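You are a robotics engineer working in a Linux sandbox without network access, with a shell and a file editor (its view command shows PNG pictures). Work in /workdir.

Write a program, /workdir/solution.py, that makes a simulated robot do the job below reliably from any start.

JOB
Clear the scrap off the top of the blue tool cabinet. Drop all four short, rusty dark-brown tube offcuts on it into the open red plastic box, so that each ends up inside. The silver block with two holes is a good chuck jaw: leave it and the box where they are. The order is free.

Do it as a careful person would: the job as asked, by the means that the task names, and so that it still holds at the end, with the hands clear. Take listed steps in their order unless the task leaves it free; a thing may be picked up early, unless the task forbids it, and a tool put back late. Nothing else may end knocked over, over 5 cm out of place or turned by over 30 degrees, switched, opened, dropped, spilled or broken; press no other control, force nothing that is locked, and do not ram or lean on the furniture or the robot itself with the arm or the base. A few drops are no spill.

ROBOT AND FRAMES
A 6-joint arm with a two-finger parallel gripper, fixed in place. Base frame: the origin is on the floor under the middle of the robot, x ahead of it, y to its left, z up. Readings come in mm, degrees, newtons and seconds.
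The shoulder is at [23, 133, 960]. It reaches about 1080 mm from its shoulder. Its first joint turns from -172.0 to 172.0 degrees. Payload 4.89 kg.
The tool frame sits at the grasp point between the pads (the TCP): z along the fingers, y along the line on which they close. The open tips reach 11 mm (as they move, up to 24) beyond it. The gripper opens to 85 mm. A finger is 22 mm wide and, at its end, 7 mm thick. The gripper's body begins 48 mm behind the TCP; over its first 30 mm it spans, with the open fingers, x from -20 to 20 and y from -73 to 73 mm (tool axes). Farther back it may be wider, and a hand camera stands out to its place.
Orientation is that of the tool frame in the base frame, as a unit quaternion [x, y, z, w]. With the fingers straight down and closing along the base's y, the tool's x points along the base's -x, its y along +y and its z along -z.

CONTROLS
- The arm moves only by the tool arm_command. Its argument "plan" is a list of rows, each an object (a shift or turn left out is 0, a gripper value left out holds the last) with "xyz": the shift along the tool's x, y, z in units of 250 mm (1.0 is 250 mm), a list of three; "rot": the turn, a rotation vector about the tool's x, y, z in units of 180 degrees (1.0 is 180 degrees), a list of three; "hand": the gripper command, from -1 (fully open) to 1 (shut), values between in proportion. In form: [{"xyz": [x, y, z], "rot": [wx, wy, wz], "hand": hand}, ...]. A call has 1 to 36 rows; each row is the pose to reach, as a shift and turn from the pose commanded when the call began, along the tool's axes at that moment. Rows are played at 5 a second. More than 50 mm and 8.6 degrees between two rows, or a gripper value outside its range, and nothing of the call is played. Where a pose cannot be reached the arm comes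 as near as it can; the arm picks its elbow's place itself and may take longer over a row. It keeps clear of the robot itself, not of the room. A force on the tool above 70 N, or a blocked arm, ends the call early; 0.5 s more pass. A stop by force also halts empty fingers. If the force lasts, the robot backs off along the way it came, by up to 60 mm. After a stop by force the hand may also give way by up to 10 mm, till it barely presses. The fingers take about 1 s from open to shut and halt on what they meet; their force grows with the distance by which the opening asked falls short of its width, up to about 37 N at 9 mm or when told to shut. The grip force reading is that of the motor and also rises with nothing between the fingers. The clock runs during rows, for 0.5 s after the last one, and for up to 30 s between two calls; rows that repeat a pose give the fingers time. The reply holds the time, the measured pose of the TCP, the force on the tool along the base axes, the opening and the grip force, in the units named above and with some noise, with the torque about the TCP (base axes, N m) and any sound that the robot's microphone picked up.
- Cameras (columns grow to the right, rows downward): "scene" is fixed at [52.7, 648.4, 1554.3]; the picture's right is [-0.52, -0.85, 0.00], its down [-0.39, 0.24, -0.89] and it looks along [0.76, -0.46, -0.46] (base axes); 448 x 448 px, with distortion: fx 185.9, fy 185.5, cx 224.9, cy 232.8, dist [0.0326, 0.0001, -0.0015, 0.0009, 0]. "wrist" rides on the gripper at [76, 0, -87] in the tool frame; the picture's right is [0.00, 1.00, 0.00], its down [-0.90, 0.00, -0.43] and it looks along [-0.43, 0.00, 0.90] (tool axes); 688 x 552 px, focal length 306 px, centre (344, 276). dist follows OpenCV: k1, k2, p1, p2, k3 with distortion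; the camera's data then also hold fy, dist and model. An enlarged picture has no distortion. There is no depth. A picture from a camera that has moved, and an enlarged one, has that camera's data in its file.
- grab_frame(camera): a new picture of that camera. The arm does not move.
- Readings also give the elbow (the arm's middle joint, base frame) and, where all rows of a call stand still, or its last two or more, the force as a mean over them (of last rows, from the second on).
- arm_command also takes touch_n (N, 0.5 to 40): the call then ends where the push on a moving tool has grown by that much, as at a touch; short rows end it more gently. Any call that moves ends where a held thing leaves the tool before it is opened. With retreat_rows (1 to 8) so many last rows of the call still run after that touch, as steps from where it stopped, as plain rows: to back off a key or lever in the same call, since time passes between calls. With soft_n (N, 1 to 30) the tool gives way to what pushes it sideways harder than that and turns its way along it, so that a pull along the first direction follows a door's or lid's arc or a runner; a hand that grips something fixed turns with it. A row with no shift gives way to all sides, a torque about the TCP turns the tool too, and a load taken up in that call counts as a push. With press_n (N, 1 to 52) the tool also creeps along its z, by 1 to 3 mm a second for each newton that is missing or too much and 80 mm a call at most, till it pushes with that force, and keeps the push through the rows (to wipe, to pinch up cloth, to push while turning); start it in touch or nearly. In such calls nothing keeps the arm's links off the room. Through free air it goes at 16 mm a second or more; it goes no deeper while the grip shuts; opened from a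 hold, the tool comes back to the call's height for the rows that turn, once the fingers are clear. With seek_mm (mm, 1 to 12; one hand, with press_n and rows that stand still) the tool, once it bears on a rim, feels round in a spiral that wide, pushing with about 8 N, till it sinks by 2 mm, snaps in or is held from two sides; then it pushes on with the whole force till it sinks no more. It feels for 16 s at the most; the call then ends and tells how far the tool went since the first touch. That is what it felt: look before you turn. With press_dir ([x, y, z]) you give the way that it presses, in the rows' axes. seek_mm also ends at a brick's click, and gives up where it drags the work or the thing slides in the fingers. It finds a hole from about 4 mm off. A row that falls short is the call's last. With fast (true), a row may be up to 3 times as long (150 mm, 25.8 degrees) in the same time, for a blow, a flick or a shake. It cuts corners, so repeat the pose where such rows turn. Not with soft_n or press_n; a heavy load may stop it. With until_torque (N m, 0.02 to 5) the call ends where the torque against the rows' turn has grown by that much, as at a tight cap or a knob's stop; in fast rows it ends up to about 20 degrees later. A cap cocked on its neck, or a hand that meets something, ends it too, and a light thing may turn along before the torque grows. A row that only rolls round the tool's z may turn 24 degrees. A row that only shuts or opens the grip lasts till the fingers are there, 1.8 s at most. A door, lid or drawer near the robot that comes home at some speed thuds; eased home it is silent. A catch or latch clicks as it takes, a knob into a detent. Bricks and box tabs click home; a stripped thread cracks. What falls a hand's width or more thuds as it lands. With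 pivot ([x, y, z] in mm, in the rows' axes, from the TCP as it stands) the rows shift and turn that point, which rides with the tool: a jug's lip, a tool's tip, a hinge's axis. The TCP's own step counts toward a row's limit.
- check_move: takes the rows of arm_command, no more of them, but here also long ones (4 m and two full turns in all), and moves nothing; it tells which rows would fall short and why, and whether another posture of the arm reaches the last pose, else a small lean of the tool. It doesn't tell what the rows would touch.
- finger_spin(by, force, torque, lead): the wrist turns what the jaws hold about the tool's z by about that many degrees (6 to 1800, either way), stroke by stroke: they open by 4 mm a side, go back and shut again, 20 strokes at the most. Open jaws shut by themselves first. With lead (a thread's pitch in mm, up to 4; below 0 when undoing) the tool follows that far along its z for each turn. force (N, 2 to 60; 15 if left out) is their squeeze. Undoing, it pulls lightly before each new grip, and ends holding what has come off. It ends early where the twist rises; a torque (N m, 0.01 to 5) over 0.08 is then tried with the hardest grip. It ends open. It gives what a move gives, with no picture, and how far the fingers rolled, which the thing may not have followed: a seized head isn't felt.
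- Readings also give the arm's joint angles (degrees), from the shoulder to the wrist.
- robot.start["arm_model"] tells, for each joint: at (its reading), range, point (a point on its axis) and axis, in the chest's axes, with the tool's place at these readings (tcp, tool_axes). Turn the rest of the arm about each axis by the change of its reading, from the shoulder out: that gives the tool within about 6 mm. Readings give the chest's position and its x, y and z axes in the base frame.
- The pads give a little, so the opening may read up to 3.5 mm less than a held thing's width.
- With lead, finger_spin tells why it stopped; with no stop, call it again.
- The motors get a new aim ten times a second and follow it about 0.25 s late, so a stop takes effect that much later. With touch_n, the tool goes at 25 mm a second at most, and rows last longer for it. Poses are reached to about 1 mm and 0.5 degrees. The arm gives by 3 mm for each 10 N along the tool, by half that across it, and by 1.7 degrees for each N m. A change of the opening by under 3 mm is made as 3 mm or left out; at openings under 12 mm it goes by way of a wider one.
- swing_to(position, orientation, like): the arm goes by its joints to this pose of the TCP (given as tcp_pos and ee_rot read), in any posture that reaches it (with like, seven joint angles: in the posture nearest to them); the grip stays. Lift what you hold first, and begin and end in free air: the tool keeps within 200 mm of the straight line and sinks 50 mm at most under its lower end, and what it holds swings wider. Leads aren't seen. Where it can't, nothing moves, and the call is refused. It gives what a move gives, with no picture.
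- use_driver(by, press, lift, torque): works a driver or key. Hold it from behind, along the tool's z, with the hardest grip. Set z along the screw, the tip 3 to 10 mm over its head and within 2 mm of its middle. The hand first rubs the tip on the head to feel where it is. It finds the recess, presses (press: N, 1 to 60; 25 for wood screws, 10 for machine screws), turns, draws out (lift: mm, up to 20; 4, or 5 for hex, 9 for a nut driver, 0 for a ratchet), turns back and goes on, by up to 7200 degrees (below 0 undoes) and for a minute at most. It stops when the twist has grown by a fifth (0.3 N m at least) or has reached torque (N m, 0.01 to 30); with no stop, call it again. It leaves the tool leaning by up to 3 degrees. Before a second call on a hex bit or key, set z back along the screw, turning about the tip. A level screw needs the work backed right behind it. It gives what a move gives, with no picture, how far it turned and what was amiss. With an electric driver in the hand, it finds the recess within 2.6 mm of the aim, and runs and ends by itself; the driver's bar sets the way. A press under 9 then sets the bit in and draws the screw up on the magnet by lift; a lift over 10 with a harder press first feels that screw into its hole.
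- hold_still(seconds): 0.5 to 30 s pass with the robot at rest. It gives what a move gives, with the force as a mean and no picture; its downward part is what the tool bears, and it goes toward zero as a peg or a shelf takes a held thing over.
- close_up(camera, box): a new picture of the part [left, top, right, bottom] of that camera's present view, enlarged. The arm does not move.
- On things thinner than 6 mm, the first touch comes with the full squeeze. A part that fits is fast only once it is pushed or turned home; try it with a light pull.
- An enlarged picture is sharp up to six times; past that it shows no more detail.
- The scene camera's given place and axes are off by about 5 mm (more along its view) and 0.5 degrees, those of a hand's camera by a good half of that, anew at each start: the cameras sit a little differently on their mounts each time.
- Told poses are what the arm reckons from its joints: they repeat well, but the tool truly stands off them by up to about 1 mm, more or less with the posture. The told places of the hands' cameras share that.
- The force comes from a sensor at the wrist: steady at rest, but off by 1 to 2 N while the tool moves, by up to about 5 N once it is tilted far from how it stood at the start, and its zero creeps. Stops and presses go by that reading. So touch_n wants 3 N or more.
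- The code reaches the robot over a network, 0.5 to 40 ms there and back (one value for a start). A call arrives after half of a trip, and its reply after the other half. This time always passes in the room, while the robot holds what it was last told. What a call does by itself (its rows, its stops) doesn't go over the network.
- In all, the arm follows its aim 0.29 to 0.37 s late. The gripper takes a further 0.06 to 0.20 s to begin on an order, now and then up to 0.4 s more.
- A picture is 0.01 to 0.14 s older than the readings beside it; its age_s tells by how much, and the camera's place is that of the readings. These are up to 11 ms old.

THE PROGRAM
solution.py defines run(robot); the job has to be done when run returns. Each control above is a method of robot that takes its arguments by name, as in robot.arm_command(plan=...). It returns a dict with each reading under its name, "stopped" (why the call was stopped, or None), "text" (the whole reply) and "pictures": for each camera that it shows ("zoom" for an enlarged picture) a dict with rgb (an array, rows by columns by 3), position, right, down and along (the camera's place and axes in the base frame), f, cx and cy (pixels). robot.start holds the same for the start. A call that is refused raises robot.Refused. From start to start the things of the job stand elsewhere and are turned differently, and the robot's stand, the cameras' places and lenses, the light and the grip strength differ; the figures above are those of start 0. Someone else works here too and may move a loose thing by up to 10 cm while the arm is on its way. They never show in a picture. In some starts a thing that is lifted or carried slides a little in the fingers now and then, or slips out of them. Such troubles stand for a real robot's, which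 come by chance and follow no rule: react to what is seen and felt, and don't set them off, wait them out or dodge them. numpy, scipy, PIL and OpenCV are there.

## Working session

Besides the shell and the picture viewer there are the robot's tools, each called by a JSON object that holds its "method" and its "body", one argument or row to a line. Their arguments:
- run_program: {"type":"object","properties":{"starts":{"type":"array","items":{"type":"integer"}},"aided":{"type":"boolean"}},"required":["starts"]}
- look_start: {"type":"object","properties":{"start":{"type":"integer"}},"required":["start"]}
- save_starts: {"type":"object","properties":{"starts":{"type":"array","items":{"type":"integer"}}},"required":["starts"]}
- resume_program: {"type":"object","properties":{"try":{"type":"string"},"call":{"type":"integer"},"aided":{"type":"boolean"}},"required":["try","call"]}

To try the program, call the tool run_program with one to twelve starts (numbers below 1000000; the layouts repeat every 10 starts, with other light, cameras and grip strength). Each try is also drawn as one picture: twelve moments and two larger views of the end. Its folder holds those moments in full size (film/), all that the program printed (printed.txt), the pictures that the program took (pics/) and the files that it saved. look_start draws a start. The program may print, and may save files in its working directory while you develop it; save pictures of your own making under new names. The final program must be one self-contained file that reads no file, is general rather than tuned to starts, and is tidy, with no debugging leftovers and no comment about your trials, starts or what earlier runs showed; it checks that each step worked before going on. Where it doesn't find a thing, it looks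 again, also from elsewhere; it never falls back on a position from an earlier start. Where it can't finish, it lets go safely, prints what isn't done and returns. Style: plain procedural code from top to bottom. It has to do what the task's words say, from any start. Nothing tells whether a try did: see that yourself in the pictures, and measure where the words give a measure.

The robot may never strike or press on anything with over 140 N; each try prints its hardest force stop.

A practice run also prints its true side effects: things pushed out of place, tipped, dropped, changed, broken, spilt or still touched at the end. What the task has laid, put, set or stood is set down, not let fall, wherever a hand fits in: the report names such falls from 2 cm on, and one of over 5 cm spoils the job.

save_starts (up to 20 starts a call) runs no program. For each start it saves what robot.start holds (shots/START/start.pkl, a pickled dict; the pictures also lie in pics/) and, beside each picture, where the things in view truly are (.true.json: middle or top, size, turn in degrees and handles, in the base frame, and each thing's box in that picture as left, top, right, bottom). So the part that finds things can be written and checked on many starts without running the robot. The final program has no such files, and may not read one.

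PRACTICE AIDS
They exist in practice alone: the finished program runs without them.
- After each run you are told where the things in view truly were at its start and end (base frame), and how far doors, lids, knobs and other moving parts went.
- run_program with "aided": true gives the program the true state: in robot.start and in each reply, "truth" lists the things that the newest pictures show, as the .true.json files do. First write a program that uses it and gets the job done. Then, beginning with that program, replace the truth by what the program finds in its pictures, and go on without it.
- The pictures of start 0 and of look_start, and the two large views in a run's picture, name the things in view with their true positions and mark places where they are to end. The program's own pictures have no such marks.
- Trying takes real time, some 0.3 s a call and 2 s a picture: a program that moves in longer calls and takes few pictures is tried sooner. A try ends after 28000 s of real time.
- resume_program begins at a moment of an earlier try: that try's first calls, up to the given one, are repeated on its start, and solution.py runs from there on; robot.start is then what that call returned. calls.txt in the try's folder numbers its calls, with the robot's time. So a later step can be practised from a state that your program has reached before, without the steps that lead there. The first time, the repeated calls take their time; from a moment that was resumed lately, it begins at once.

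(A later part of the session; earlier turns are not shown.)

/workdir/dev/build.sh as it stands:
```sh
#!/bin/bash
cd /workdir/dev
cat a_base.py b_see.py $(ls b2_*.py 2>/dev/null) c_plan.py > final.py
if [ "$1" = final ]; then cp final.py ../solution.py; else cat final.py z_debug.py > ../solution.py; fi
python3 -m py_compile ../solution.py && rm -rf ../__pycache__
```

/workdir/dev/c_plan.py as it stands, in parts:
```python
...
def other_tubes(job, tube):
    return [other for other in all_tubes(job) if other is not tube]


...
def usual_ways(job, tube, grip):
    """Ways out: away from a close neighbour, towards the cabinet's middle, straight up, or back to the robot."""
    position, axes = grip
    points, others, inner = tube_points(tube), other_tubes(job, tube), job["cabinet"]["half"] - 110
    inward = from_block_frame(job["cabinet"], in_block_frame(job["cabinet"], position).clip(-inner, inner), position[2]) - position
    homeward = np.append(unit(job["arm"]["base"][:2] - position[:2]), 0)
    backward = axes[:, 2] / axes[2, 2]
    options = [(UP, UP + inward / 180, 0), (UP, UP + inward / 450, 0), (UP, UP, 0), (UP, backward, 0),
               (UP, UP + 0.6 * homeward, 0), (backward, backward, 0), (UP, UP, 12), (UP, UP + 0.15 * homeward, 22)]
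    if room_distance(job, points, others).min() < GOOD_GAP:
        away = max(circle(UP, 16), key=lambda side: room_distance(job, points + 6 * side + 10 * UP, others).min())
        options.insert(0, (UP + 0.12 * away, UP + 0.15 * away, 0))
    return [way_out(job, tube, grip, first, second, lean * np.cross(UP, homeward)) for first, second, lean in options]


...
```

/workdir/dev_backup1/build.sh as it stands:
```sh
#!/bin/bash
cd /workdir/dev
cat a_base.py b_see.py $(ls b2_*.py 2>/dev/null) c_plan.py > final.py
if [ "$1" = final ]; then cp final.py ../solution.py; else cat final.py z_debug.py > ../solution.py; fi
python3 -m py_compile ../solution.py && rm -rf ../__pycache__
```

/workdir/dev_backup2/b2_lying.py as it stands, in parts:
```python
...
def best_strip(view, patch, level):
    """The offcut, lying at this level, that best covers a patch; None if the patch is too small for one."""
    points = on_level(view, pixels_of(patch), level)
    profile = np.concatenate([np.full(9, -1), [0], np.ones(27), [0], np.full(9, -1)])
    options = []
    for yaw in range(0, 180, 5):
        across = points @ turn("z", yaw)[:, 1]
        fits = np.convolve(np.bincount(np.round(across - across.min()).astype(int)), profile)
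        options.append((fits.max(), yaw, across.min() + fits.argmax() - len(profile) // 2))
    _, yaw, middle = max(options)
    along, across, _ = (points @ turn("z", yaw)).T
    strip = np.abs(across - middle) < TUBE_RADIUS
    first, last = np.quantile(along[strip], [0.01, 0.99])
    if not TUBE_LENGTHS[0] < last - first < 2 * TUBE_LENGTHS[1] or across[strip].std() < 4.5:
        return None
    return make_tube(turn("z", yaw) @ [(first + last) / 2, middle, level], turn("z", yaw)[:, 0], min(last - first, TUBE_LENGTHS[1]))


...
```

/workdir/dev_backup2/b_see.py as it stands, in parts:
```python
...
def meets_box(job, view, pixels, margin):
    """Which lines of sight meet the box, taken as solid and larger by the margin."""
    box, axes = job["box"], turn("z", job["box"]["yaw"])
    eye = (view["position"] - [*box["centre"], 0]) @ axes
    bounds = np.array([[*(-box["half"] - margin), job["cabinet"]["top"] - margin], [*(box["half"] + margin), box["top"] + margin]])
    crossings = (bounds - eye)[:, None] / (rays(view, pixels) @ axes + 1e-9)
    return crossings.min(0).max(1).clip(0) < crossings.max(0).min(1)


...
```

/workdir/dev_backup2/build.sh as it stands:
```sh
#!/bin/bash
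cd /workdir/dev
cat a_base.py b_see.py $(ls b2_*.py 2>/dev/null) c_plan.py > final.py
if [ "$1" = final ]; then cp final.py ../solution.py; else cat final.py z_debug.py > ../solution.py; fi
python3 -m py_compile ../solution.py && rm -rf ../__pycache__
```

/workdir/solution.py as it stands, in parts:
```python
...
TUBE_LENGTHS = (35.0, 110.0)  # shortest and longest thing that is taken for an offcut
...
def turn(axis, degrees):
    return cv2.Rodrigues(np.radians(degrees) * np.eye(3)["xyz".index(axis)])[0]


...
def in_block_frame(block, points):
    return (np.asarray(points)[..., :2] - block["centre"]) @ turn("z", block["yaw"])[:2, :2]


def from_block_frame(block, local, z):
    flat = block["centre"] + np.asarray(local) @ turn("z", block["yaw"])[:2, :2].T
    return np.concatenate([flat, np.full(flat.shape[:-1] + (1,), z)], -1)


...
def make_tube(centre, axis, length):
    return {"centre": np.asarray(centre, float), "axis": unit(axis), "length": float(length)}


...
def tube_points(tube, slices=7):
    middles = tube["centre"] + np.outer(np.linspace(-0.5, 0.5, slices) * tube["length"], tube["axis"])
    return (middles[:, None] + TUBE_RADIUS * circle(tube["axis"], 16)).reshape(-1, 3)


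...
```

```bash
cd /workdir/dev; cut -c1-200 ../runs/019_start99/log.txt | sed -n 8,50p; cat x_lay.py; ls ../runs | tr '\n' ' ' | tail -c 900; cat final.py x_lay2.py z_debug.py > ../solution.py; python3 -m py_compile ../solution.py; rm -rf ../__pycache__
```

```text
  #8 grab_frame
first_survey (2.7s) mount [ 1.9  0.3 -3.9 -0.1  0.  -0. ] cab [ 709.7 -150.6    0.   218.7  328.9  961. ]
take_stock (1.2s) top S[ 853.4 -297.1  985. ]L48 | in S[ 638.4 -294.   991.9]L62 S[ 689.3 -213.7 1008.4]L95 S[ 632.7 -162.9  997.9]L74 | cab [ 709.7 -150.6  218.7  328.9] box [ 649.5 -255.6    3.3  15
search_pick (30.1s) 1.9578353213710784
choose_pick (33.7s) S[ 853.4 -297.1  985. ]L48 score 2.0 open 44.0 z [-0.08, -0.24, -0.97] yaw -138 [ 853.4 -297.1  993. ] [ 844.2 -229.5 1224.5]
plan_push (74.0s) None
  #9 t=350.4 rows=13  tcp=[845.0, -229.1, 1224.6] w=44.0 g=0.0 f=[1.6, 1.7, 1.4]  
  #10 grab_frame
recheck (0.4s) True S[ 853.3 -296.8  985. ]L48
  #11 t=359.5 rows=6 touch tcp=[852.2, -297.4, 1043.1] w=44.0 g=0.0 f=[0.5, 1.0, 0.4]  
  #12 grab_frame
recheck (0.5s) True S[ 854.3 -295.8  985. ]L48
  #13 t=363.1 rows=4 touch tcp=[854.3, -294.8, 993.4] w=44.0 g=0.0 f=[0.6, 0.9, 0.4]  
  #14 t=364.8 rows=3  tcp=[854.4, -294.8, 994.3] w=29.6 g=24.8 f=[0.6, 0.7, 2.5]  
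  #15 t=367.7 rows=11  tcp=[845.5, -228.9, 1223.5] w=29.6 g=24.7 f=[1.4, 1.0, 0.0]  
plan_drop (0.4s) 1 [ 585.6 -325.4 1000.1] z [-0.2, -0.09, -0.98]
  #16 t=370.6 rows=9  tcp=[585.4, -325.5, 1227.1] w=29.6 g=25.2 f=[0.2, 0.8, -0.7]  
  #17 grab_frame
  #18 t=380.9 rows=7 touch tcp=[585.4, -325.2, 996.7] w=29.6 g=24.9 f=[1.7, 0.6, 0.0] stopped in row 7: the force on the tool changed by as much as was asked; the commanded pose now lies on the row's 
  #19 t=382.6 rows=3  tcp=[585.4, -325.1, 996.7] w=49.1 g=0.1 f=[1.0, 0.5, -0.3]  
  #20 t=385.1 rows=9  tcp=[585.5, -325.6, 1227.7] w=49.1 g=0.0 f=[1.2, -0.8, -1.4]  
  #21 t=392.0 rows=28  tcp=[722.1, 9.5, 1305.6] w=85.2 g=0.1 f=[0.8, 0.3, -0.2]  
  #22 grab_frame
  #23 t=397.4 rows=20  tcp=[770.0, -191.6, 1307.5] w=85.2 g=0.0 f=[1.1, 0.7, -0.2]  
  #24 grab_frame
take_stock (0.8s) top  | in S[ 637.3 -295.7  989.9]L58 S[ 631.4 -162.3 1000.3]L79 S[ 581.9 -327.2  986.1]L50 S[ 688.9 -213.9 1007.2]L92 | cab [ 709.7 -150.6  218.7  328.9] box [ 649.5 -255.6    3.3  1
  #25 t=402.4 rows=14  tcp=[660.8, -115.2, 1304.6] w=85.2 g=0.1 f=[1.1, 0.4, -0.5]  
  #26 grab_frame
take_stock (0.6s) top  | in S[ 638.2 -294.2  991.4]L61 S[ 631.  -162.5  999.9]L78 S[ 583.1 -325.8  987.4]L53 S[ 689.1 -213.5 1007.7]L93 | cab [ 709.7 -150.6  218.7  328.9] box [ 649.5 -255.6    3.3  1
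  #27 t=407.1 rows=14  tcp=[770.3, 21.3, 1305.6] w=85.2 g=0.0 f=[0.1, 0.8, 0.5]  
  #28 grab_frame
take_stock (1.1s) top  | in S[ 638.2 -294.2  991.4]L61 S[ 631.  -162.5  999.9]L78 S[ 583.1 -325.8  987.4]L53 S[ 689.1 -213.6 1007.7]L93 | cab [ 709.7 -150.6  218.7  328.9] box [ 649.5 -255.6    3.3  1


# practice only: the first offcuts are laid on the mat instead of being delivered
_deliver = deliver
_laid = [0]
def deliver(job, held):
    if _laid[0] >= LAY or abs(held["axis"][2]) < 0.5:
        return _deliver(job, held)
    _laid[0] += 1
    rng = np.random.default_rng(int(job["mount"][0] * 1e6) % 100000 + _laid[0])
    shape = np.vstack([hand_points(58), tube_points(held)])
    for _ in range(3000):
        axes = tool_axes(rng.uniform(-180, 180), held["tilt"] + rng.choice([-1, 1]) * 42)
        spot = from_block_frame(job["cabinet"], rng.uniform(-1, 1, 2) * (job["cabinet"]["half"] - 70), job["cabinet"]["top"] - (shape @ axes[2]).min() + 6)
        if footprint_distance(job["box"], spot) < 20 or footprint_distance(job["box"], spot) > 110 or abs(axes[2, 2]) < 0.6: continue
        low, high = (spot, axes), (spot + 210 * UP, axes)
        if not within_reach(posture(job["arm"], high)) or clearance(job, poses_along(job, [low, high]), shape, all_tubes(job), 8) < 8: continue
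        if travel(job, high, shape):
            move(job, [low]); set_grip(job, 70); move(job, [high]); print("laid at", spot.round())
        return
    _deliver(job, held)
LAY = 3
art7 004_start8 004_start9 005_start11 005_start12 005_start13 005_start19 005_start8 006_start9 007_start0 007_start2 007_start5 008_start1 008_start2 008_start3 008_start4 008_start6 008_start7 008_start8 008_start9 009_start20 009_start21 009_start22 009_start24 009_start25 009_start26 009_start27 009_start28 010_start30 010_start31 010_start35 011_start20 011_start24 011_start25 011_start26 011_start3 011_start32 011_start33 011_start34 011_start36 011_start37 011_start38 011_start39 012_start38 012_start41 013_start38 013_start43 013_start48 014_start48 014_start58 015_start60 015_start61 015_start62 015_start63 015_start64 015_start65 015_start66 015_start67 015_start68 015_start69 015_start79 015_start89 016_start59 016_start70 016_start71 016_start72 016_start73 016_start74 016_start75 016_start76 016_start77 016_start78 016_start89 016_start99 017_start9 018_start99 019_start99 
```

{"method": "run_program", "body": {
  "starts": [40,42,45]
}}

```text
start 40: the program ran to its end; ended at 372 s after 116 calls; force stops 0; side effects: none; picture: runs/020_start40/film.png
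truly, at the start (base frame, mm): rusty offcut middle [743.0, 9.0, 985.0], turned 22.0 degrees; scrap box middle [760.0, -246.0, 1045.0], turned 0.0 degrees; rusty offcut middle [576.0, 48.0, 989.0], turned -63.0 degrees; rusty offcut middle [657.0, 165.0, 1005.0], turned -90.0 degrees; rusty offcut middle [611.0, 167.0, 997.0], turned -4.0 degrees
truly, at the end (base frame, mm): rusty offcut middle [825.0, -155.0, 989.0], turned 82.0 degrees; scrap box middle [760.0, -248.0, 1045.0], turned 0.0 degrees; rusty offcut middle [747.0, -155.0, 993.0], turned -63.0 degrees; rusty offcut middle [669.0, -251.0, 979.0], turned -28.0 degrees; rusty offcut middle [774.0, -259.0, 1001.0], turned -3.0 degrees; soft chuck jaw middle [750.0, 74.0, 980.0], turned 0.0 degrees; top tool cabinet drawer middle [661.0, -150.0, 872.0], slid to 0.0 (shut 0.0, open 375.0)
truly, parts that move: top tool cabinet drawer slides from 0 (shut) to 375 (open) mm: 0 at the start, 0 to 0 on the way, 0 at the end; second tool cabinet drawer slides from 0 (shut) to 375 (open) mm: 0 at the start, 0 to 0 on the way, 0 at the end; third tool cabinet drawer slides from 0 (shut) to 375 (open) mm: 0 at the start, 0 to 0 on the way, 0 at the end; fourth tool cabinet drawer slides from 0 (shut) to 375 (open) mm: 0 at the start, 0 to 0 on the way, 0 at the end
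search None
push (array([731.3,  -8.1, 992.1]), array([681.9, -15.8, 992.1]))
Done: all 4 offcuts are in the box.

start 42: the program ran to its end; ended at 365 s after 116 calls; force stops 0; side effects: none; picture: runs/020_start42/film.png
truly, at the start (base frame, mm): rusty offcut middle [750.0, 137.0, 985.0], turned 172.0 degrees; scrap box middle [625.0, -280.0, 1045.0], turned 0.0 degrees; rusty offcut middle [597.0, 88.0, 989.0], turned 22.0 degrees; rusty offcut middle [834.0, -46.0, 1005.0], turned -90.0 degrees; rusty offcut middle [577.0, 159.0, 997.0], turned 73.0 degrees
truly, at the end (base frame, mm): rusty offcut middle [665.0, -190.0, 989.0], turned 172.0 degrees; scrap box middle [625.0, -281.0, 1045.0], turned 0.0 degrees; rusty offcut middle [674.0, -304.0, 979.0], turned 74.0 degrees; rusty offcut middle [583.0, -190.0, 1001.0], turned 73.0 degrees; soft chuck jaw middle [628.0, 41.0, 980.0], turned 4.0 degrees
truly, parts that move: top tool cabinet drawer slides from 0 (shut) to 375 (open) mm: 0 at the start, 0 to 0 on the way, 0 at the end; second tool cabinet drawer slides from 0 (shut) to 375 (open) mm: 0 at the start, 0 to 0 on the way, 0 at the end; third tool cabinet drawer slides from 0 (shut) to 375 (open) mm: 0 at the start, 0 to 0 on the way, 0 at the end; fourth tool cabinet drawer slides from 0 (shut) to 375 (open) mm: 0 at the start, 0 to 0 on the way, 0 at the end
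search None
push (array([476. , -50.2, 989.1]), array([661.7, -10.8, 989.1]))
Done: all 4 offcuts are in the box.

start 45: the program ran to its end; ended at 320 s after 111 calls; force stops 0; side effects: none; picture: runs/020_start45/film.png
truly, at the start (base frame, mm): rusty offcut middle [797.0, 187.0, 985.0], turned -66.0 degrees; scrap box middle [747.0, -230.0, 1045.0], turned 0.0 degrees; rusty offcut middle [544.0, 163.0, 989.0], turned -117.0 degrees; rusty offcut middle [717.0, 143.0, 1005.0], turned -119.0 degrees; rusty offcut middle [621.0, 50.0, 997.0], turned 3.0 degrees
truly, at the end (base frame, mm): rusty offcut middle [736.0, -245.0, 989.0], turned -65.0 degrees; scrap box middle [747.0, -232.0, 1045.0], turned 0.0 degrees; rusty offcut middle [734.0, -140.0, 993.0], turned -116.0 degrees; rusty offcut middle [821.0, -166.0, 979.0], turned 97.0 degrees; rusty offcut middle [708.0, -298.0, 1001.0], turned 34.0 degrees; soft chuck jaw middle [737.0, 90.0, 980.0], turned 0.0 degrees; top tool cabinet drawer middle [611.0, -100.0, 872.0], slid to 0.0 (shut 0.0, open 375.0)
truly, parts that move: top tool cabinet drawer slides from 0 (shut) to 375 (open) mm: 0 at the start, 0 to 0 on the way, 0 at the end; second tool cabinet drawer slides from 0 (shut) to 375 (open) mm: 0 at the start, 0 to 0 on the way, 0 at the end; third tool cabinet drawer slides from 0 (shut) to 375 (open) mm: 0 at the start, 0 to 0 on the way, 0 at the end; fourth tool cabinet drawer slides from 0 (shut) to 375 (open) mm: 0 at the start, 0 to 0 on the way, 0 at the end
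Done: all 4 offcuts are in the box.
```

```bash
cd /workdir/dev; grep -v '^  #' ../runs/020_start42/log.txt | sed -E 's/\| cab .* jaw/ jaw/' | cut -c1-210 | tail -32; ./build.sh final; python3 -m pyflakes final.py 2>/dev/null; python3 - <<'E'
import ast,re
src=open('/workdir/solution.py').read(); t=ast.parse(src)
names=[n.name for n in t.body if isinstance(n,ast.FunctionDef)]+[x.id for n in t.body if isinstance(n,ast.Assign) for tg in n.targets for x in ast.walk(tg) if isinstance(x,ast.Name)]
print('unused',[n for n in names if len(re.findall(r'\b'+n+r'\b',src))<2], 'longest',max(map(len,src.split('\n'))), len(src.split('\n')))
print([ (i+1,len(l)) for i,l in enumerate(src.split('\n')) if len(l)>130])
E
```

```text
recheck (0.6s) True S[748.9 136.9 985.7]L51
plan_drop (0.1s) 1 [ 664.3 -189.3  994.9] z [-0.0, -0.0, -1.0]
take_stock (0.9s) top S[596.6  87.4 989.6]L59 S[ 832.6  -45.8 1006. ]L92 S[576.8 158.5 997.6]L75 | in S[ 664.5 -189.2  987.7]L55  jaw [614.6  39.9]
choose_pick (0.8s) S[576.8 158.5 997.6]L75 score 12.7 open 58 z [0.0, 0.0, -1.0] yaw 47 [ 576.8  158.5 1005.1] [ 576.8   74.7 1237.6]
recheck (0.3s) True S[576.5 158.4 997.6]L75
recheck (0.5s) True S[576.8 159.2 997.6]L75
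plan_drop (0.1s) 1 [ 583.5 -188.8 1009.4] z [0.0, 0.0, -1.0]
take_stock (0.9s) top S[596.9  87.2 989.5]L59 S[ 832.4  -46.5 1006. ]L92 | in S[ 583.  -188.6  999.6]L79 S[ 664.4 -188.8  989.6]L59  jaw [614.7  39.5]
choose_pick (0.3s) S[596.9  87.2 989.5]L59 score 12.2 open 58 z [0.0, 0.0, -1.0] yaw 79 [596.9  87.2 991. ] [ 596.9   69.9 1223.5]
recheck (0.3s) True S[596.7  87.3 989.5]L59
recheck (0.5s) True S[596.3  87.9 989.5]L59
plan_drop (0.3s) 1 [ 583.1 -267.7  995. ] z [0.0, 0.0, -1.0]
take_stock (0.8s) top S[ 832.2  -46.2 1005.9]L92 | in S[ 582.8 -188.4  999.7]L79 S[ 583.2 -265.8  991.8]L64 S[ 664.5 -189.   988.5]L57  jaw [614.5  39.9]
choose_pick (0.3s) S[ 832.2  -46.2 1005.9]L92 score 11.8 open 58 z [0.14, -0.01, -0.99] yaw -3 [ 832.2  -46.2 1021.8] [ 772.4  -46.2 1254.3]
recheck (0.4s) True S[ 832.5  -46.  1005.9]L92
recheck (0.5s) True S[ 833.5  -46.  1005.9]L92
take_stock (0.9s) top L[542.9  28.2 975. ]L90@1 | in S[ 582.7 -188.7  999.4]L79 S[ 583.3 -265.6  992.3]L65 S[ 664.5 -189.3  988.3]L57  jaw [628.   40.5]
choose_pick (0.3s) L[542.9  28.2 975. ]L90@1 score 12.0 open 54 z [0.0, 0.0, -1.0] yaw 1 [542.9  28.2 986.3] [ 509.2   28.2 1218.8]
recheck (0.5s) True L[543.3  27.9 975. ]L90@1
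recheck (0.6s) True L[541.3  28.3 975. ]L90@-0
take_stock (0.9s) top L[543.4 -50.6 975. ]L91@2 | in S[ 582.7 -189.6  999.6]L79 S[ 583.1 -267.1  991.7]L63 S[ 664.4 -190.1  988.2]L56  jaw [628.1  40.6]
search_pick (14.7s) None
choose_pick (15.1s) None
plan_push (8.3s) (array([476. , -50.2, 989.1]), array([661.7, -10.8, 989.1]))
take_stock (0.8s) top L[716.8 -33.4 975. ]L89@165 | in S[ 664.5 -190.7  987.7]L55 S[ 582.5 -189.7  999.7]L79 S[ 583.  -267.2  991.7]L63  jaw [628.1  40.4]
choose_pick (0.8s) L[716.8 -33.4 975. ]L89@165 score 5.7 open 54 z [-0.07, -0.27, -0.96] yaw -15 [681.7 -19.2 991.6] [ 681.7  -19.2 1224.1]
recheck (0.4s) True L[717.1 -32.1 975. ]L89@164
recheck (0.6s) True L[716.5 -32.7 975. ]L89@164
plan_drop (0.5s) 1 [ 636.8 -294.3  993.8] z [-0.0, 0.0, -1.0]
take_stock (1.1s) top  | in S[ 582.6 -189.9  999.6]L79 S[ 583.  -267.6  991.4]L63 S[ 664.7 -190.8  987.3]L55 L[ 672.2 -303.8  979. ]L89@165  jaw [628.   40.6]
take_stock (0.7s) top  | in S[ 582.6 -189.9  999.6]L79 S[ 583.  -267.3  991.6]L63 S[ 664.7 -190.6  987.5]L55 L[ 672.5 -303.6  979. ]L88@165  jaw [628.   40.6]
take_stock (1.0s) top  | in S[ 582.6 -189.9  999.6]L79 S[ 583.  -267.3  991.6]L63 S[ 664.6 -190.4  987.7]L55 L[ 672.5 -303.6  979. ]L88@165  jaw [628.1  40.6]
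unused ['run'] longest 132 1375
[(409, 131), (705, 132), (1025, 131)]
```

```bash
cd /workdir/dev; python3 - <<'E'
def sub(f,a,b):
    s=open(f).read(); assert s.count(a)==1,(f,a); open(f,'w').write(s.replace(a,b))
sub('b_see.py','''    bounds = np.array([[*(-box["half"] - margin), job["cabinet"]["top"] - margin], [*(box["half"] + margin), box["top"] + margin]])''',
'''    bounds = np.array([[*-box["half"], job["cabinet"]["top"]], [*box["half"], box["top"]]]) + [[-margin], [margin]]''')
sub('b2_lying.py','''    return make_tube(turn("z", yaw) @ [(first + last) / 2, middle, level], turn("z", yaw)[:, 0], min(last - first, TUBE_LENGTHS[1]))''',
'''    centre = turn("z", yaw) @ [(first + last) / 2, middle, level]
    return make_tube(centre, turn("z", yaw)[:, 0], min(last - first, TUBE_LENGTHS[1]))''')
sub('c_plan.py','''    points, others, inner = tube_points(tube), other_tubes(job, tube), job["cabinet"]["half"] - 110
    inward = from_block_frame(job["cabinet"], in_block_frame(job["cabinet"], position).clip(-inner, inner), position[2]) - position
''','''    points, others, cabinet = tube_points(tube), other_tubes(job, tube), job["cabinet"]
    inner = in_block_frame(cabinet, position).clip(110 - cabinet["half"], cabinet["half"] - 110)
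    inward = from_block_frame(cabinet, inner, position[2]) - position
''')
E
./build.sh final; sed -n '/^def way_out/,/^def find_again/p' ../solution.py; grep -n -i -E "start [0-9]|trial|debug|pickle|open\(|truth|practice" ../solution.py; md5sum ../solution.py
```

```text
def way_out(job, tube, grip, first, second, lean):
    """From the grip to just above the offcut, then leaning over on to where it hangs higher than the box."""
    position, axes = grip
    heights = tube_points(tube)[:, 2]
    rise = heights.max() + 34 - position[2]
    climb = job["box"]["top"] + SLIDE_ROOM - heights.min() - rise
    above = position + rise * first
    return [grip, (above, axes), (above + climb * second, Rotation.from_rotvec(lean, degrees=True).as_matrix() @ axes)]


def usual_ways(job, tube, grip):
    """Ways out: away from a close neighbour, towards the cabinet's middle, straight up, or back to the robot."""
    position, axes = grip
    points, others, cabinet = tube_points(tube), other_tubes(job, tube), job["cabinet"]
    inner = in_block_frame(cabinet, position).clip(110 - cabinet["half"], cabinet["half"] - 110)
    inward = from_block_frame(cabinet, inner, position[2]) - position
    homeward = np.append(unit(job["arm"]["base"][:2] - position[:2]), 0)
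    backward = axes[:, 2] / axes[2, 2]
    options = [(UP, UP + inward / 180, 0), (UP, UP + inward / 450, 0), (UP, UP, 0), (UP, backward, 0),
               (UP, UP + 0.6 * homeward, 0), (backward, backward, 0), (UP, UP, 12), (UP, UP + 0.15 * homeward, 22)]
    if room_distance(job, points, others).min() < GOOD_GAP:
        away = max(circle(UP, 16), key=lambda side: room_distance(job, points + 6 * side + 10 * UP, others).min())
        options.insert(0, (UP + 0.12 * away, UP + 0.15 * away, 0))
    return [way_out(job, tube, grip, first, second, lean * np.cross(UP, homeward)) for first, second, lean in options]


def way_gap(job, tube, way, opening, needed):
    """The least gap on the way in with open fingers and on the way out with the offcut."""
    others, poses = other_tubes(job, tube), poses_along(job, way, 15)
    gap = clearance(job, poses, hand_points(opening), others + [tube], needed)
    if gap > needed:
        gap = min(gap, clearance(job, poses, hand_points(2 * TUBE_RADIUS), others, needed))
    if gap > needed:
        load = (tube_points(tube) - way[0][0]) @ way[0][1]
        passing = [room_distance(job, position + load @ axes.T, others).min() for position, axes in poses]
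        gap = gap if min(passing) > passing[0] - 0.5 else min(gap, *passing)
    return gap


def plan_pick(job, tube, to_beat):
    """The grip and way out with the widest gap for their cost, if that beats the given score."""
    best = None
    for cost, grip, opening in grip_options(job, tube):
        discount = np.exp(-cost / GOOD_GAP)
        needed = max(LEAST_GAP, 1.03 * to_beat / discount)
        if needed >= GOOD_GAP:
            break
        widest = min(GOOD_GAP, clearance(job, [grip], hand_points(opening), other_tubes(job, tube), needed))
        if widest <= needed:
            continue
        for way in usual_ways(job, tube, grip):
            gap = min(widest, way_gap(job, tube, way, opening, needed))
            if gap > needed:
                needed, to_beat = gap + 0.3, gap * discount
                best = {"score": to_beat, "tube": tube, "opening": opening, "way": way}
            if needed >= widest:
                break
    return best


def any_grip(job, tube, yaw, tilt, roll, place):
    """The grip with these angles, at a place from -1 to 1 along the offcut; None if the tips stay too high."""
    if stands(tube):
        return tube_top(tube) - UP * min(19 + 11 * place, tube["length"] - 31), tool_axes(yaw, tilt, 0.6 * roll)
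    square = 180 * round(yaw / 180)
    axes = tool_axes(heading(tube["axis"]) + square + (yaw - square) / 9, tilt, roll)
    middle = tube["centre"] + place * (tube["length"] / 2 - 7) * tube["axis"]
    depth = tip_depth(job, middle, axes, (2 * TUBE_RADIUS, NARROW_OPENING))
    return (middle + (depth - fingertip(2 * TUBE_RADIUS)) * axes[:, 2], axes) if depth > 1.5 else None


def maximise(job, gap, bounds):
    """The widest gap within the bounds and the values that give it; after a failed attempt it searches anew."""
    found = differential_evolution(lambda values: -gap(values), bounds, popsize=5, maxiter=26, tol=0.02,
                                   seed=len(job["failed"]), polish=False)
    return -found.fun, found.x.tolist()


def search_pick(job, tube, to_beat):
    """For a spot too tight for the usual grips: search freely for a grip that fits, then for its way out."""
    def way(low, high):
        grip = any_grip(job, tube, *low[:4])
        first = grip and UP + low[4] * (grip[1][:, 2] / grip[1][2, 2] - UP)
        return grip and way_out(job, tube, grip, first, UP + [*high[:2], 0], high[2:])

    def low_gap(values):
        poses = way(values, np.zeros(5))
        if poses is None:
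            return -1000.0
        return clearance(job, poses_along(job, poses[:2], 30), hand_points(NARROW_OPENING), all_tubes(job), -10)

    needed = max(LEAST_GAP, 2 * to_beat)
    sectors = [[(yaw, yaw + 45), (-60, 60), (-26, 26), (-1, 1), (0, 1)] for yaw in range(-180, 180, 45)]
    for gap, low in sorted([maximise(job, low_gap, bounds) for bounds in sectors], reverse=True)[:3]:
        if gap > needed:
            gap, high = maximise(job, lambda values: way_gap(job, tube, way(low, values), NARROW_OPENING, 0),
                                 [(-1.5, 1.5)] * 2 + [(-30, 30)] * 3)
            if gap > needed:
                return {"score": gap / 2, "tube": tube, "opening": NARROW_OPENING, "way": way(low, high)}
    return None


def choose_pick(job):
    """The plan for the offcut that is easiest to get at."""
    best, score = None, 0.0
    for planner, tube in itertools.product((plan_pick, search_pick), job["on_top"]):
        if planner is plan_pick or score < POOR_SCORE:
            best = planner(job, tube, score) or best
            score = best["score"] if best else 0.0
    return best


def find_again(job, view, tube, close):
59ff2f39ef90daa1ca48a0dae76e23fa  ../solution.py
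```

{"method": "run_program", "body": {
  "starts": [100,101,102,103,104,105,106,107,108,109]
}}

```text
start 100: the program ran to its end; ended at 350 s after 122 calls; force stops 0; side effects: none; picture: runs/021_start100/film.png
truly, at the start (base frame, mm): rusty offcut middle [743.0, 9.0, 985.0], turned 22.0 degrees; scrap box middle [760.0, -246.0, 1045.0], turned 0.0 degrees; rusty offcut middle [576.0, 48.0, 989.0], turned -63.0 degrees; rusty offcut middle [657.0, 165.0, 1005.0], turned -90.0 degrees; rusty offcut middle [611.0, 167.0, 997.0], turned -4.0 degrees
truly, at the end (base frame, mm): rusty offcut middle [719.0, -232.0, 989.0], turned -8.0 degrees; scrap box middle [760.0, -246.0, 1045.0], turned 0.0 degrees; rusty offcut middle [720.0, -327.0, 979.0], turned 179.0 degrees; rusty offcut middle [751.0, -152.0, 1009.0], turned -100.0 degrees; rusty offcut middle [799.0, -236.0, 1001.0], turned 2.0 degrees; soft chuck jaw middle [750.0, 74.0, 980.0], turned 0.0 degrees; top tool cabinet drawer middle [661.0, -150.0, 872.0], slid to 0.0 (shut 0.0, open 375.0)
truly, parts that move: top tool cabinet drawer slides from 0 (shut) to 375 (open) mm: 0 at the start, 0 to 0 on the way, 0 at the end; second tool cabinet drawer slides from 0 (shut) to 375 (open) mm: 0 at the start, 0 to 0 on the way, 0 at the end; third tool cabinet drawer slides from 0 (shut) to 375 (open) mm: 0 at the start, 0 to 0 on the way, 0 at the end; fourth tool cabinet drawer slides from 0 (shut) to 375 (open) mm: 0 at the start, 0 to 0 on the way, 0 at the end
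Done: all 4 offcuts are in the box.

start 101: the program ran to its end; ended at 274 s after 93 calls; force stops 0; side effects: none; picture: runs/021_start101/film.png
truly, at the start (base frame, mm): rusty offcut middle [864.0, 208.0, 985.0], turned -98.0 degrees; scrap box middle [814.0, -230.0, 1045.0], turned 0.0 degrees; rusty offcut middle [563.0, 45.0, 989.0], turned -176.0 degrees; rusty offcut middle [939.0, 205.0, 1005.0], turned -158.0 degrees; rusty offcut middle [569.0, 128.0, 997.0], turned -8.0 degrees
truly, at the end (base frame, mm): rusty offcut middle [833.0, -240.0, 989.0], turned -102.0 degrees; scrap box middle [814.0, -230.0, 1045.0], turned 0.0 degrees; rusty offcut middle [774.0, -191.0, 993.0], turned 94.0 degrees; rusty offcut middle [857.0, -138.0, 1009.0], turned 173.0 degrees; rusty offcut middle [774.0, -138.0, 1001.0], turned 52.0 degrees
truly, parts that move: top tool cabinet drawer slides from 0 (shut) to 375 (open) mm: 0 at the start, 0 to 0 on the way, 0 at the end; second tool cabinet drawer slides from 0 (shut) to 375 (open) mm: 0 at the start, 0 to 0 on the way, 0 at the end; third tool cabinet drawer slides from 0 (shut) to 375 (open) mm: 0 at the start, 0 to 0 on the way, 0 at the end; fourth tool cabinet drawer slides from 0 (shut) to 375 (open) mm: 0 at the start, 0 to 0 on the way, 0 at the end
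Done: all 4 offcuts are in the box.

start 102: the program ran to its end; ended at 214 s after 74 calls; force stops 0; side effects: none; picture: runs/021_start102/film.png
truly, at the start (base frame, mm): rusty offcut middle [750.0, 137.0, 985.0], turned 172.0 degrees; scrap box middle [625.0, -280.0, 1045.0], turned 0.0 degrees; rusty offcut middle [597.0, 88.0, 989.0], turned 22.0 degrees; rusty offcut middle [834.0, -46.0, 1005.0], turned -90.0 degrees; rusty offcut middle [577.0, 159.0, 997.0], turned 73.0 degrees; soft chuck jaw middle [615.0, 40.0, 980.0], turned 0.0 degrees
truly, at the end (base frame, mm): rusty offcut middle [665.0, -186.0, 989.0], turned 172.0 degrees; scrap box middle [625.0, -280.0, 1045.0], turned 0.0 degrees; rusty offcut middle [612.0, -266.0, 993.0], turned 22.0 degrees; rusty offcut middle [696.0, -267.0, 1009.0], turned -90.0 degrees; rusty offcut middle [586.0, -186.0, 1001.0], turned 72.0 degrees; soft chuck jaw middle [615.0, 40.0, 980.0], turned 0.0 degrees; top tool cabinet drawer middle [561.0, -150.0, 872.0], slid to 0.0 (shut 0.0, open 375.0)
truly, parts that move: top tool cabinet drawer slides from 0 (shut) to 375 (open) mm: 0 at the start, 0 to 0 on the way, 0 at the end; second tool cabinet drawer slides from 0 (shut) to 375 (open) mm: 0 at the start, 0 to 0 on the way, 0 at the end; third tool cabinet drawer slides from 0 (shut) to 375 (open) mm: 0 at the start, 0 to 0 on the way, 0 at the end; fourth tool cabinet drawer slides from 0 (shut) to 375 (open) mm: 0 at the start, 0 to 0 on the way, 0 at the end
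Done: all 4 offcuts are in the box.

start 103: the program ran to its end; ended at 349 s after 122 calls; force stops 0; side effects: none; picture: runs/021_start103/film.png
truly, at the start (base frame, mm): rusty offcut middle [719.0, 156.0, 985.0], turned 99.0 degrees; scrap box middle [760.0, -241.0, 1045.0], turned 0.0 degrees; rusty offcut middle [579.0, 103.0, 989.0], turned -89.0 degrees; rusty offcut middle [959.0, 27.0, 1005.0], turned -81.0 degrees; rusty offcut middle [634.0, 65.0, 997.0], turned -8.0 degrees
truly, at the end (base frame, mm): scrap box middle [760.0, -241.0, 1045.0], turned 0.0 degrees; rusty offcut middle [721.0, -97.0, 993.0], turned -12.0 degrees; rusty offcut middle [830.0, -150.0, 1009.0], turned -81.0 degrees; soft chuck jaw middle [750.0, 79.0, 980.0], turned 0.0 degrees
truly, parts that move: top tool cabinet drawer slides from 0 (shut) to 375 (open) mm: 0 at the start, 0 to 0 on the way, 0 at the end; second tool cabinet drawer slides from 0 (shut) to 375 (open) mm: 0 at the start, 0 to 0 on the way, 0 at the end; third tool cabinet drawer slides from 0 (shut) to 375 (open) mm: 0 at the start, 0 to 0 on the way, 0 at the end; fourth tool cabinet drawer slides from 0 (shut) to 375 (open) mm: 0 at the start, 0 to 0 on the way, 0 at the end
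Done: all 4 offcuts are in the box.

start 104: the program ran to its end; ended at 222 s after 74 calls; force stops 0; side effects: none; picture: runs/021_start104/film.png
truly, at the start (base frame, mm): rusty offcut middle [753.0, -43.0, 985.0], turned -91.0 degrees; scrap box middle [632.0, -282.0, 1045.0], turned 180.0 degrees; rusty offcut middle [553.0, -51.0, 989.0], turned 175.0 degrees; rusty offcut middle [811.0, -11.0, 1005.0], turned -161.0 degrees; rusty offcut middle [509.0, 18.0, 997.0], turned -110.0 degrees; soft chuck jaw middle [586.0, 40.0, 980.0], turned 0.0 degrees
truly, at the end (base frame, mm): rusty offcut middle [617.0, -374.0, 989.0], turned -152.0 degrees; scrap box middle [632.0, -282.0, 1045.0], turned -180.0 degrees; rusty offcut middle [672.0, -268.0, 1009.0], turned -161.0 degrees; rusty offcut middle [620.0, -190.0, 1001.0], turned -110.0 degrees; soft chuck jaw middle [586.0, 40.0, 980.0], turned 0.0 degrees
truly, parts that move: top tool cabinet drawer slides from 0 (shut) to 375 (open) mm: 0 at the start, 0 to 0 on the way, 0 at the end; second tool cabinet drawer slides from 0 (shut) to 375 (open) mm: 0 at the start, 0 to 0 on the way, 0 at the end; third tool cabinet drawer slides from 0 (shut) to 375 (open) mm: 0 at the start, 0 to 0 on the way, 0 at the end; fourth tool cabinet drawer slides from 0 (shut) to 375 (open) mm: 0 at the start, 0 to 0 on the way, 0 at the end
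Done: all 4 offcuts are in the box.

start 105: the program ran to its end; ended at 219 s after 74 calls; force stops 0; side effects: none; picture: runs/021_start105/film.png
truly, at the start (base frame, mm): rusty offcut middle [797.0, 187.0, 985.0], turned -66.0 degrees; scrap box middle [747.0, -230.0, 1045.0], turned 0.0 degrees; rusty offcut middle [544.0, 163.0, 989.0], turned -117.0 degrees; rusty offcut middle [717.0, 143.0, 1005.0], turned -119.0 degrees; rusty offcut middle [621.0, 50.0, 997.0], turned 3.0 degrees
truly, at the end (base frame, mm): rusty offcut middle [707.0, -292.0, 989.0], turned -6.0 degrees; scrap box middle [747.0, -230.0, 1045.0], turned 0.0 degrees; rusty offcut middle [733.0, -240.0, 993.0], turned -116.0 degrees; rusty offcut middle [731.0, -188.0, 1009.0], turned -120.0 degrees; rusty offcut middle [732.0, -138.0, 1001.0], turned 3.0 degrees; soft chuck jaw middle [737.0, 90.0, 980.0], turned 0.0 degrees
truly, parts that move: top tool cabinet drawer slides from 0 (shut) to 375 (open) mm: 0 at the start, 0 to 0 on the way, 0 at the end; second tool cabinet drawer slides from 0 (shut) to 375 (open) mm: 0 at the start, 0 to 0 on the way, 0 at the end; third tool cabinet drawer slides from 0 (shut) to 375 (open) mm: 0 at the start, 0 to 0 on the way, 0 at the end; fourth tool cabinet drawer slides from 0 (shut) to 375 (open) mm: 0 at the start, 0 to 0 on the way, 0 at the end
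Done: all 4 offcuts are in the box.

start 106: the program ran to its end; ended at 212 s after 74 calls; force stops 0; side effects: none; picture: runs/021_start106/film.png
truly, at the start (base frame, mm): rusty offcut middle [797.0, 150.0, 985.0], turned 16.0 degrees; scrap box middle [753.0, -241.0, 1045.0], turned -180.0 degrees; rusty offcut middle [546.0, -105.0, 989.0], turned 45.0 degrees; rusty offcut middle [690.0, -4.0, 1005.0], turned -175.0 degrees; rusty offcut middle [526.0, -17.0, 997.0], turned 31.0 degrees
truly, at the end (base frame, mm): rusty offcut middle [767.0, -148.0, 989.0], turned 16.0 degrees; scrap box middle [753.0, -241.0, 1045.0], turned -180.0 degrees; rusty offcut middle [821.0, -175.0, 993.0], turned 16.0 degrees; rusty offcut middle [714.0, -335.0, 1009.0], turned -175.0 degrees; rusty offcut middle [740.0, -254.0, 1001.0], turned 31.0 degrees
truly, parts that move: top tool cabinet drawer slides from 0 (shut) to 375 (open) mm: 0 at the start, 0 to 0 on the way, 0 at the end; second tool cabinet drawer slides from 0 (shut) to 375 (open) mm: 0 at the start, 0 to 0 on the way, 0 at the end; third tool cabinet drawer slides from 0 (shut) to 375 (open) mm: 0 at the start, 0 to 0 on the way, 0 at the end; fourth tool cabinet drawer slides from 0 (shut) to 375 (open) mm: 0 at the start, 0 to 0 on the way, 0 at the end
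Done: all 4 offcuts are in the box.

start 107: the program ran to its end; ended at 215 s after 74 calls; force stops 0; side effects: none; picture: runs/021_start107/film.png
truly, at the start (base frame, mm): rusty offcut middle [714.0, -19.0, 985.0], turned 45.0 degrees; scrap box middle [826.0, -330.0, 1045.0], turned 0.0 degrees; rusty offcut middle [563.0, -283.0, 989.0], turned 144.0 degrees; rusty offcut middle [801.0, -66.0, 1005.0], turned -156.0 degrees; rusty offcut middle [589.0, 8.0, 997.0], turned 166.0 degrees
truly, at the end (base frame, mm): rusty offcut middle [791.0, -324.0, 989.0], turned -15.0 degrees; scrap box middle [826.0, -330.0, 1045.0], turned 0.0 degrees; rusty offcut middle [760.0, -237.0, 993.0], turned 23.0 degrees; rusty offcut middle [795.0, -407.0, 1009.0], turned -155.0 degrees; rusty offcut middle [851.0, -243.0, 1001.0], turned 135.0 degrees
truly, parts that move: top tool cabinet drawer slides from 0 (shut) to 375 (open) mm: 0 at the start, 0 to 0 on the way, 0 at the end; second tool cabinet drawer slides from 0 (shut) to 375 (open) mm: 0 at the start, 0 to 0 on the way, 0 at the end; third tool cabinet drawer slides from 0 (shut) to 375 (open) mm: 0 at the start, 0 to 0 on the way, 0 at the end; fourth tool cabinet drawer slides from 0 (shut) to 375 (open) mm: 0 at the start, 0 to 0 on the way, 0 at the end
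Done: all 4 offcuts are in the box.

start 108: the program ran to its end; ended at 217 s after 76 calls; force stops 0; side effects: none; picture: runs/021_start108/film.png
truly, at the start (base frame, mm): rusty offcut middle [780.0, -88.0, 985.0], turned -26.0 degrees; scrap box middle [705.0, -293.0, 1045.0], turned -87.0 degrees; rusty offcut middle [625.0, 74.0, 989.0], turned -156.0 degrees; rusty offcut middle [891.0, -27.0, 1005.0], turned -49.0 degrees; rusty offcut middle [626.0, -2.0, 997.0], turned -63.0 degrees
truly, at the end (base frame, mm): rusty offcut middle [794.0, -330.0, 989.0], turned -29.0 degrees; scrap box middle [705.0, -293.0, 1045.0], turned -87.0 degrees; rusty offcut middle [712.0, -252.0, 993.0], turned -157.0 degrees; rusty offcut middle [819.0, -247.0, 1009.0], turned -50.0 degrees; rusty offcut middle [635.0, -256.0, 1001.0], turned -64.0 degrees
truly, parts that move: top tool cabinet drawer slides from 0 (shut) to 375 (open) mm: 0 at the start, 0 to 0 on the way, 0 at the end; second tool cabinet drawer slides from 0 (shut) to 375 (open) mm: 0 at the start, 0 to 0 on the way, 0 at the end; third tool cabinet drawer slides from 0 (shut) to 375 (open) mm: 0 at the start, 0 to 0 on the way, 0 at the end; fourth tool cabinet drawer slides from 0 (shut) to 375 (open) mm: 0 at the start, 0 to 0 on the way, 0 at the end
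Done: all 4 offcuts are in the box.

start 109: the program ran to its end; ended at 217 s after 74 calls; force stops 0; side effects: none; picture: runs/021_start109/film.png
truly, at the start (base frame, mm): rusty offcut middle [885.0, -228.0, 985.0], turned -98.0 degrees; scrap box middle [650.0, -256.0, 1045.0], turned -177.0 degrees; rusty offcut middle [707.0, 6.0, 989.0], turned -58.0 degrees; rusty offcut middle [664.0, 129.0, 1005.0], turned -20.0 degrees; rusty offcut middle [549.0, 141.0, 997.0], turned 94.0 degrees
truly, at the end (base frame, mm): rusty offcut middle [697.0, -370.0, 989.0], turned -127.0 degrees; scrap box middle [650.0, -256.0, 1045.0], turned -177.0 degrees; rusty offcut middle [638.0, -294.0, 993.0], turned -57.0 degrees; rusty offcut middle [689.0, -212.0, 1009.0], turned -19.0 degrees; rusty offcut middle [632.0, -164.0, 1001.0], turned 94.0 degrees
truly, parts that move: top tool cabinet drawer slides from 0 (shut) to 375 (open) mm: 0 at the start, 0 to 0 on the way, 0 at the end; second tool cabinet drawer slides from 0 (shut) to 375 (open) mm: 0 at the start, 0 to 0 on the way, 0 at the end; third tool cabinet drawer slides from 0 (shut) to 375 (open) mm: 0 at the start, 0 to 0 on the way, 0 at the end; fourth tool cabinet drawer slides from 0 (shut) to 375 (open) mm: 0 at the start, 0 to 0 on the way, 0 at the end
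Done: all 4 offcuts are in the box.
```

```bash
cd /workdir/runs; ls 021_start103 021_start103/pics | head -70 | tr '\n' ' '; echo; head -20 021_start103/calls.txt; python3 - <<'E'
import cv2,glob,numpy as np
rows=[]
for s in (103,104):
    f=sorted(glob.glob(f'/workdir/runs/021_start{s}/pics/*wrist.png'))[-4:]
    rows.append(np.hstack([cv2.putText(cv2.resize(cv2.imread(x),(480,385)),f"{s} {x.split('/')[-1]}",(5,20),0,0.6,(0,255,255),2) for x in f]))
cv2.imwrite('/workdir/pics/end_103_104.png',np.vstack(rows))
E
```

```text
021_start103: calls.txt film film.png pics printed.txt solution.py  021_start103/pics: 000_scene.json 000_scene.png 000_wrist.json 000_wrist.png 002_wrist.json 002_wrist.png 005_wrist.json 005_wrist.png 008_wrist.json 008_wrist.png 011_wrist.json 011_wrist.png 014_wrist.json 014_wrist.png 022_wrist.json 022_wrist.png 024_wrist.json 024_wrist.png 027_wrist.json 027_wrist.png 030_wrist.json 030_wrist.png 034_wrist.json 034_wrist.png 036_wrist.json 036_wrist.png 039_wrist.json 039_wrist.png 042_wrist.json 042_wrist.png 050_wrist.json 050_wrist.png 052_wrist.json 052_wrist.png 055_wrist.json 055_wrist.png 058_wrist.json 058_wrist.png 064_wrist.json 064_wrist.png 071_wrist.json 071_wrist.png 073_wrist.json 073_wrist.png 076_wrist.json 076_wrist.png 079_wrist.json 079_wrist.png 085_wrist.json 085_wrist.png 091_wrist.json 091_wrist.png 094_wrist.json 094_wrist.png 096_wrist.json 096_wrist.png 099_wrist.json 099_wrist.png 105_wrist.json 105_wrist.png 111_wrist.json 
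1 1.9 s arm_command
2 1.9 s grab_frame
3 5.5 s arm_command
4 5.5 s grab_frame
5 10.9 s arm_command
6 10.9 s grab_frame
7 19.0 s arm_command
8 19.0 s grab_frame
9 27.0 s arm_command
10 27.0 s grab_frame
11 31.2 s arm_command
12 33.0 s arm_command
13 35.9 s arm_command
14 37.5 s arm_command
15 39.2 s arm_command
16 39.2 s grab_frame
17 43.2 s arm_command
18 43.3 s grab_frame
19 51.9 s arm_command
20 51.9 s grab_frame
```

View /workdir/pics/end_103_104.png

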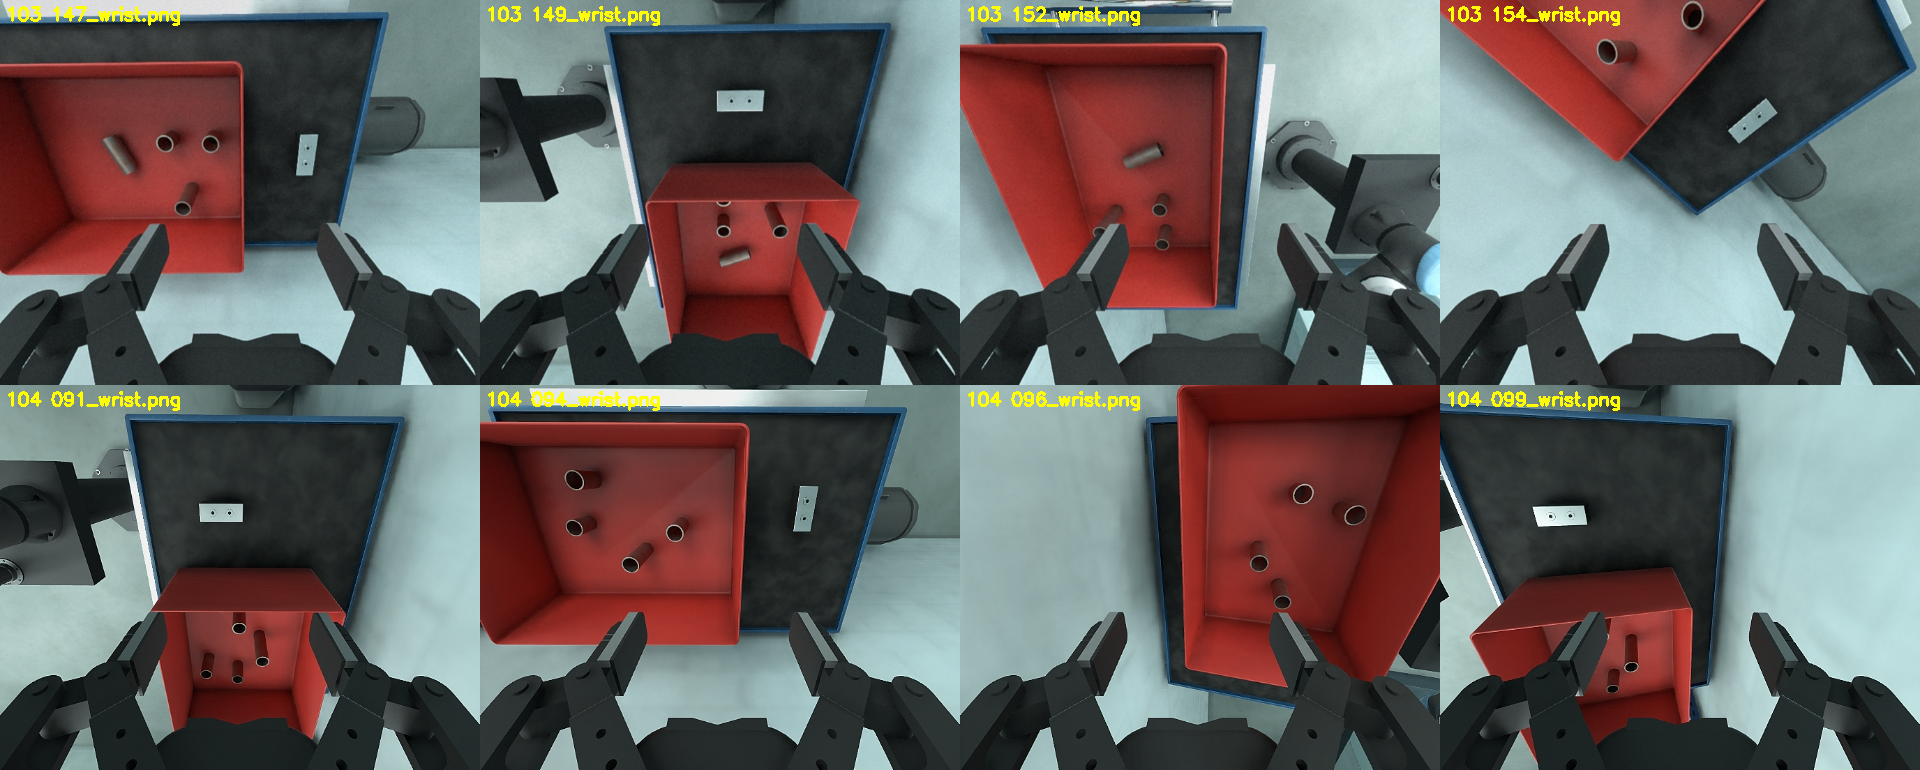

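```bash
cd /workdir/runs; python3 - <<'E'
import cv2,glob,numpy as np
for s in (100,101,103):
    calls=[l.split() for l in open(f'021_start{s}/calls.txt')]
    print(s,''.join('g' if c[3]=='grab_frame' else 'a' for c in calls))
    f=sorted(glob.glob(f'/workdir/runs/021_start{s}/pics/*wrist.png'))[1:]
    nums=[c[0] for c in calls if c[3]=='grab_frame']
    ims=[cv2.putText(cv2.resize(cv2.imread(x),(240,192)),n,(3,16),0,0.6,(0,255,255),2) for x,n in zip(f,nums)]
    while len(ims)%8: ims.append(0*ims[0])
    cv2.imwrite(f'/workdir/pics/seq_{s}.png',np.vstack([np.hstack(ims[k:k+8]) for k in range(0,len(ims),8)]))
E
```

```text
100 agagagagagaaaaaagagagagaaaaaagagagagaaaaagagagagaaaagaaaagagagagaagagagagaaaaagaaaagagagagaaaagaaaagagagagaaaagaaaagagagag
101 agagagagagaagagagagaaaagaaaagagagagagagaaaagaaaagagagagagagaaaagaaaagagagagagagaaaagaaaagagag
103 agagagagagaaaaagagagagaagagagagaaaaagagagagaaaagaaaagagagagaaaagaaaagagagagaaaagaaaagagagagaaaaaaagagagagaaaaagaaaagagagag
```

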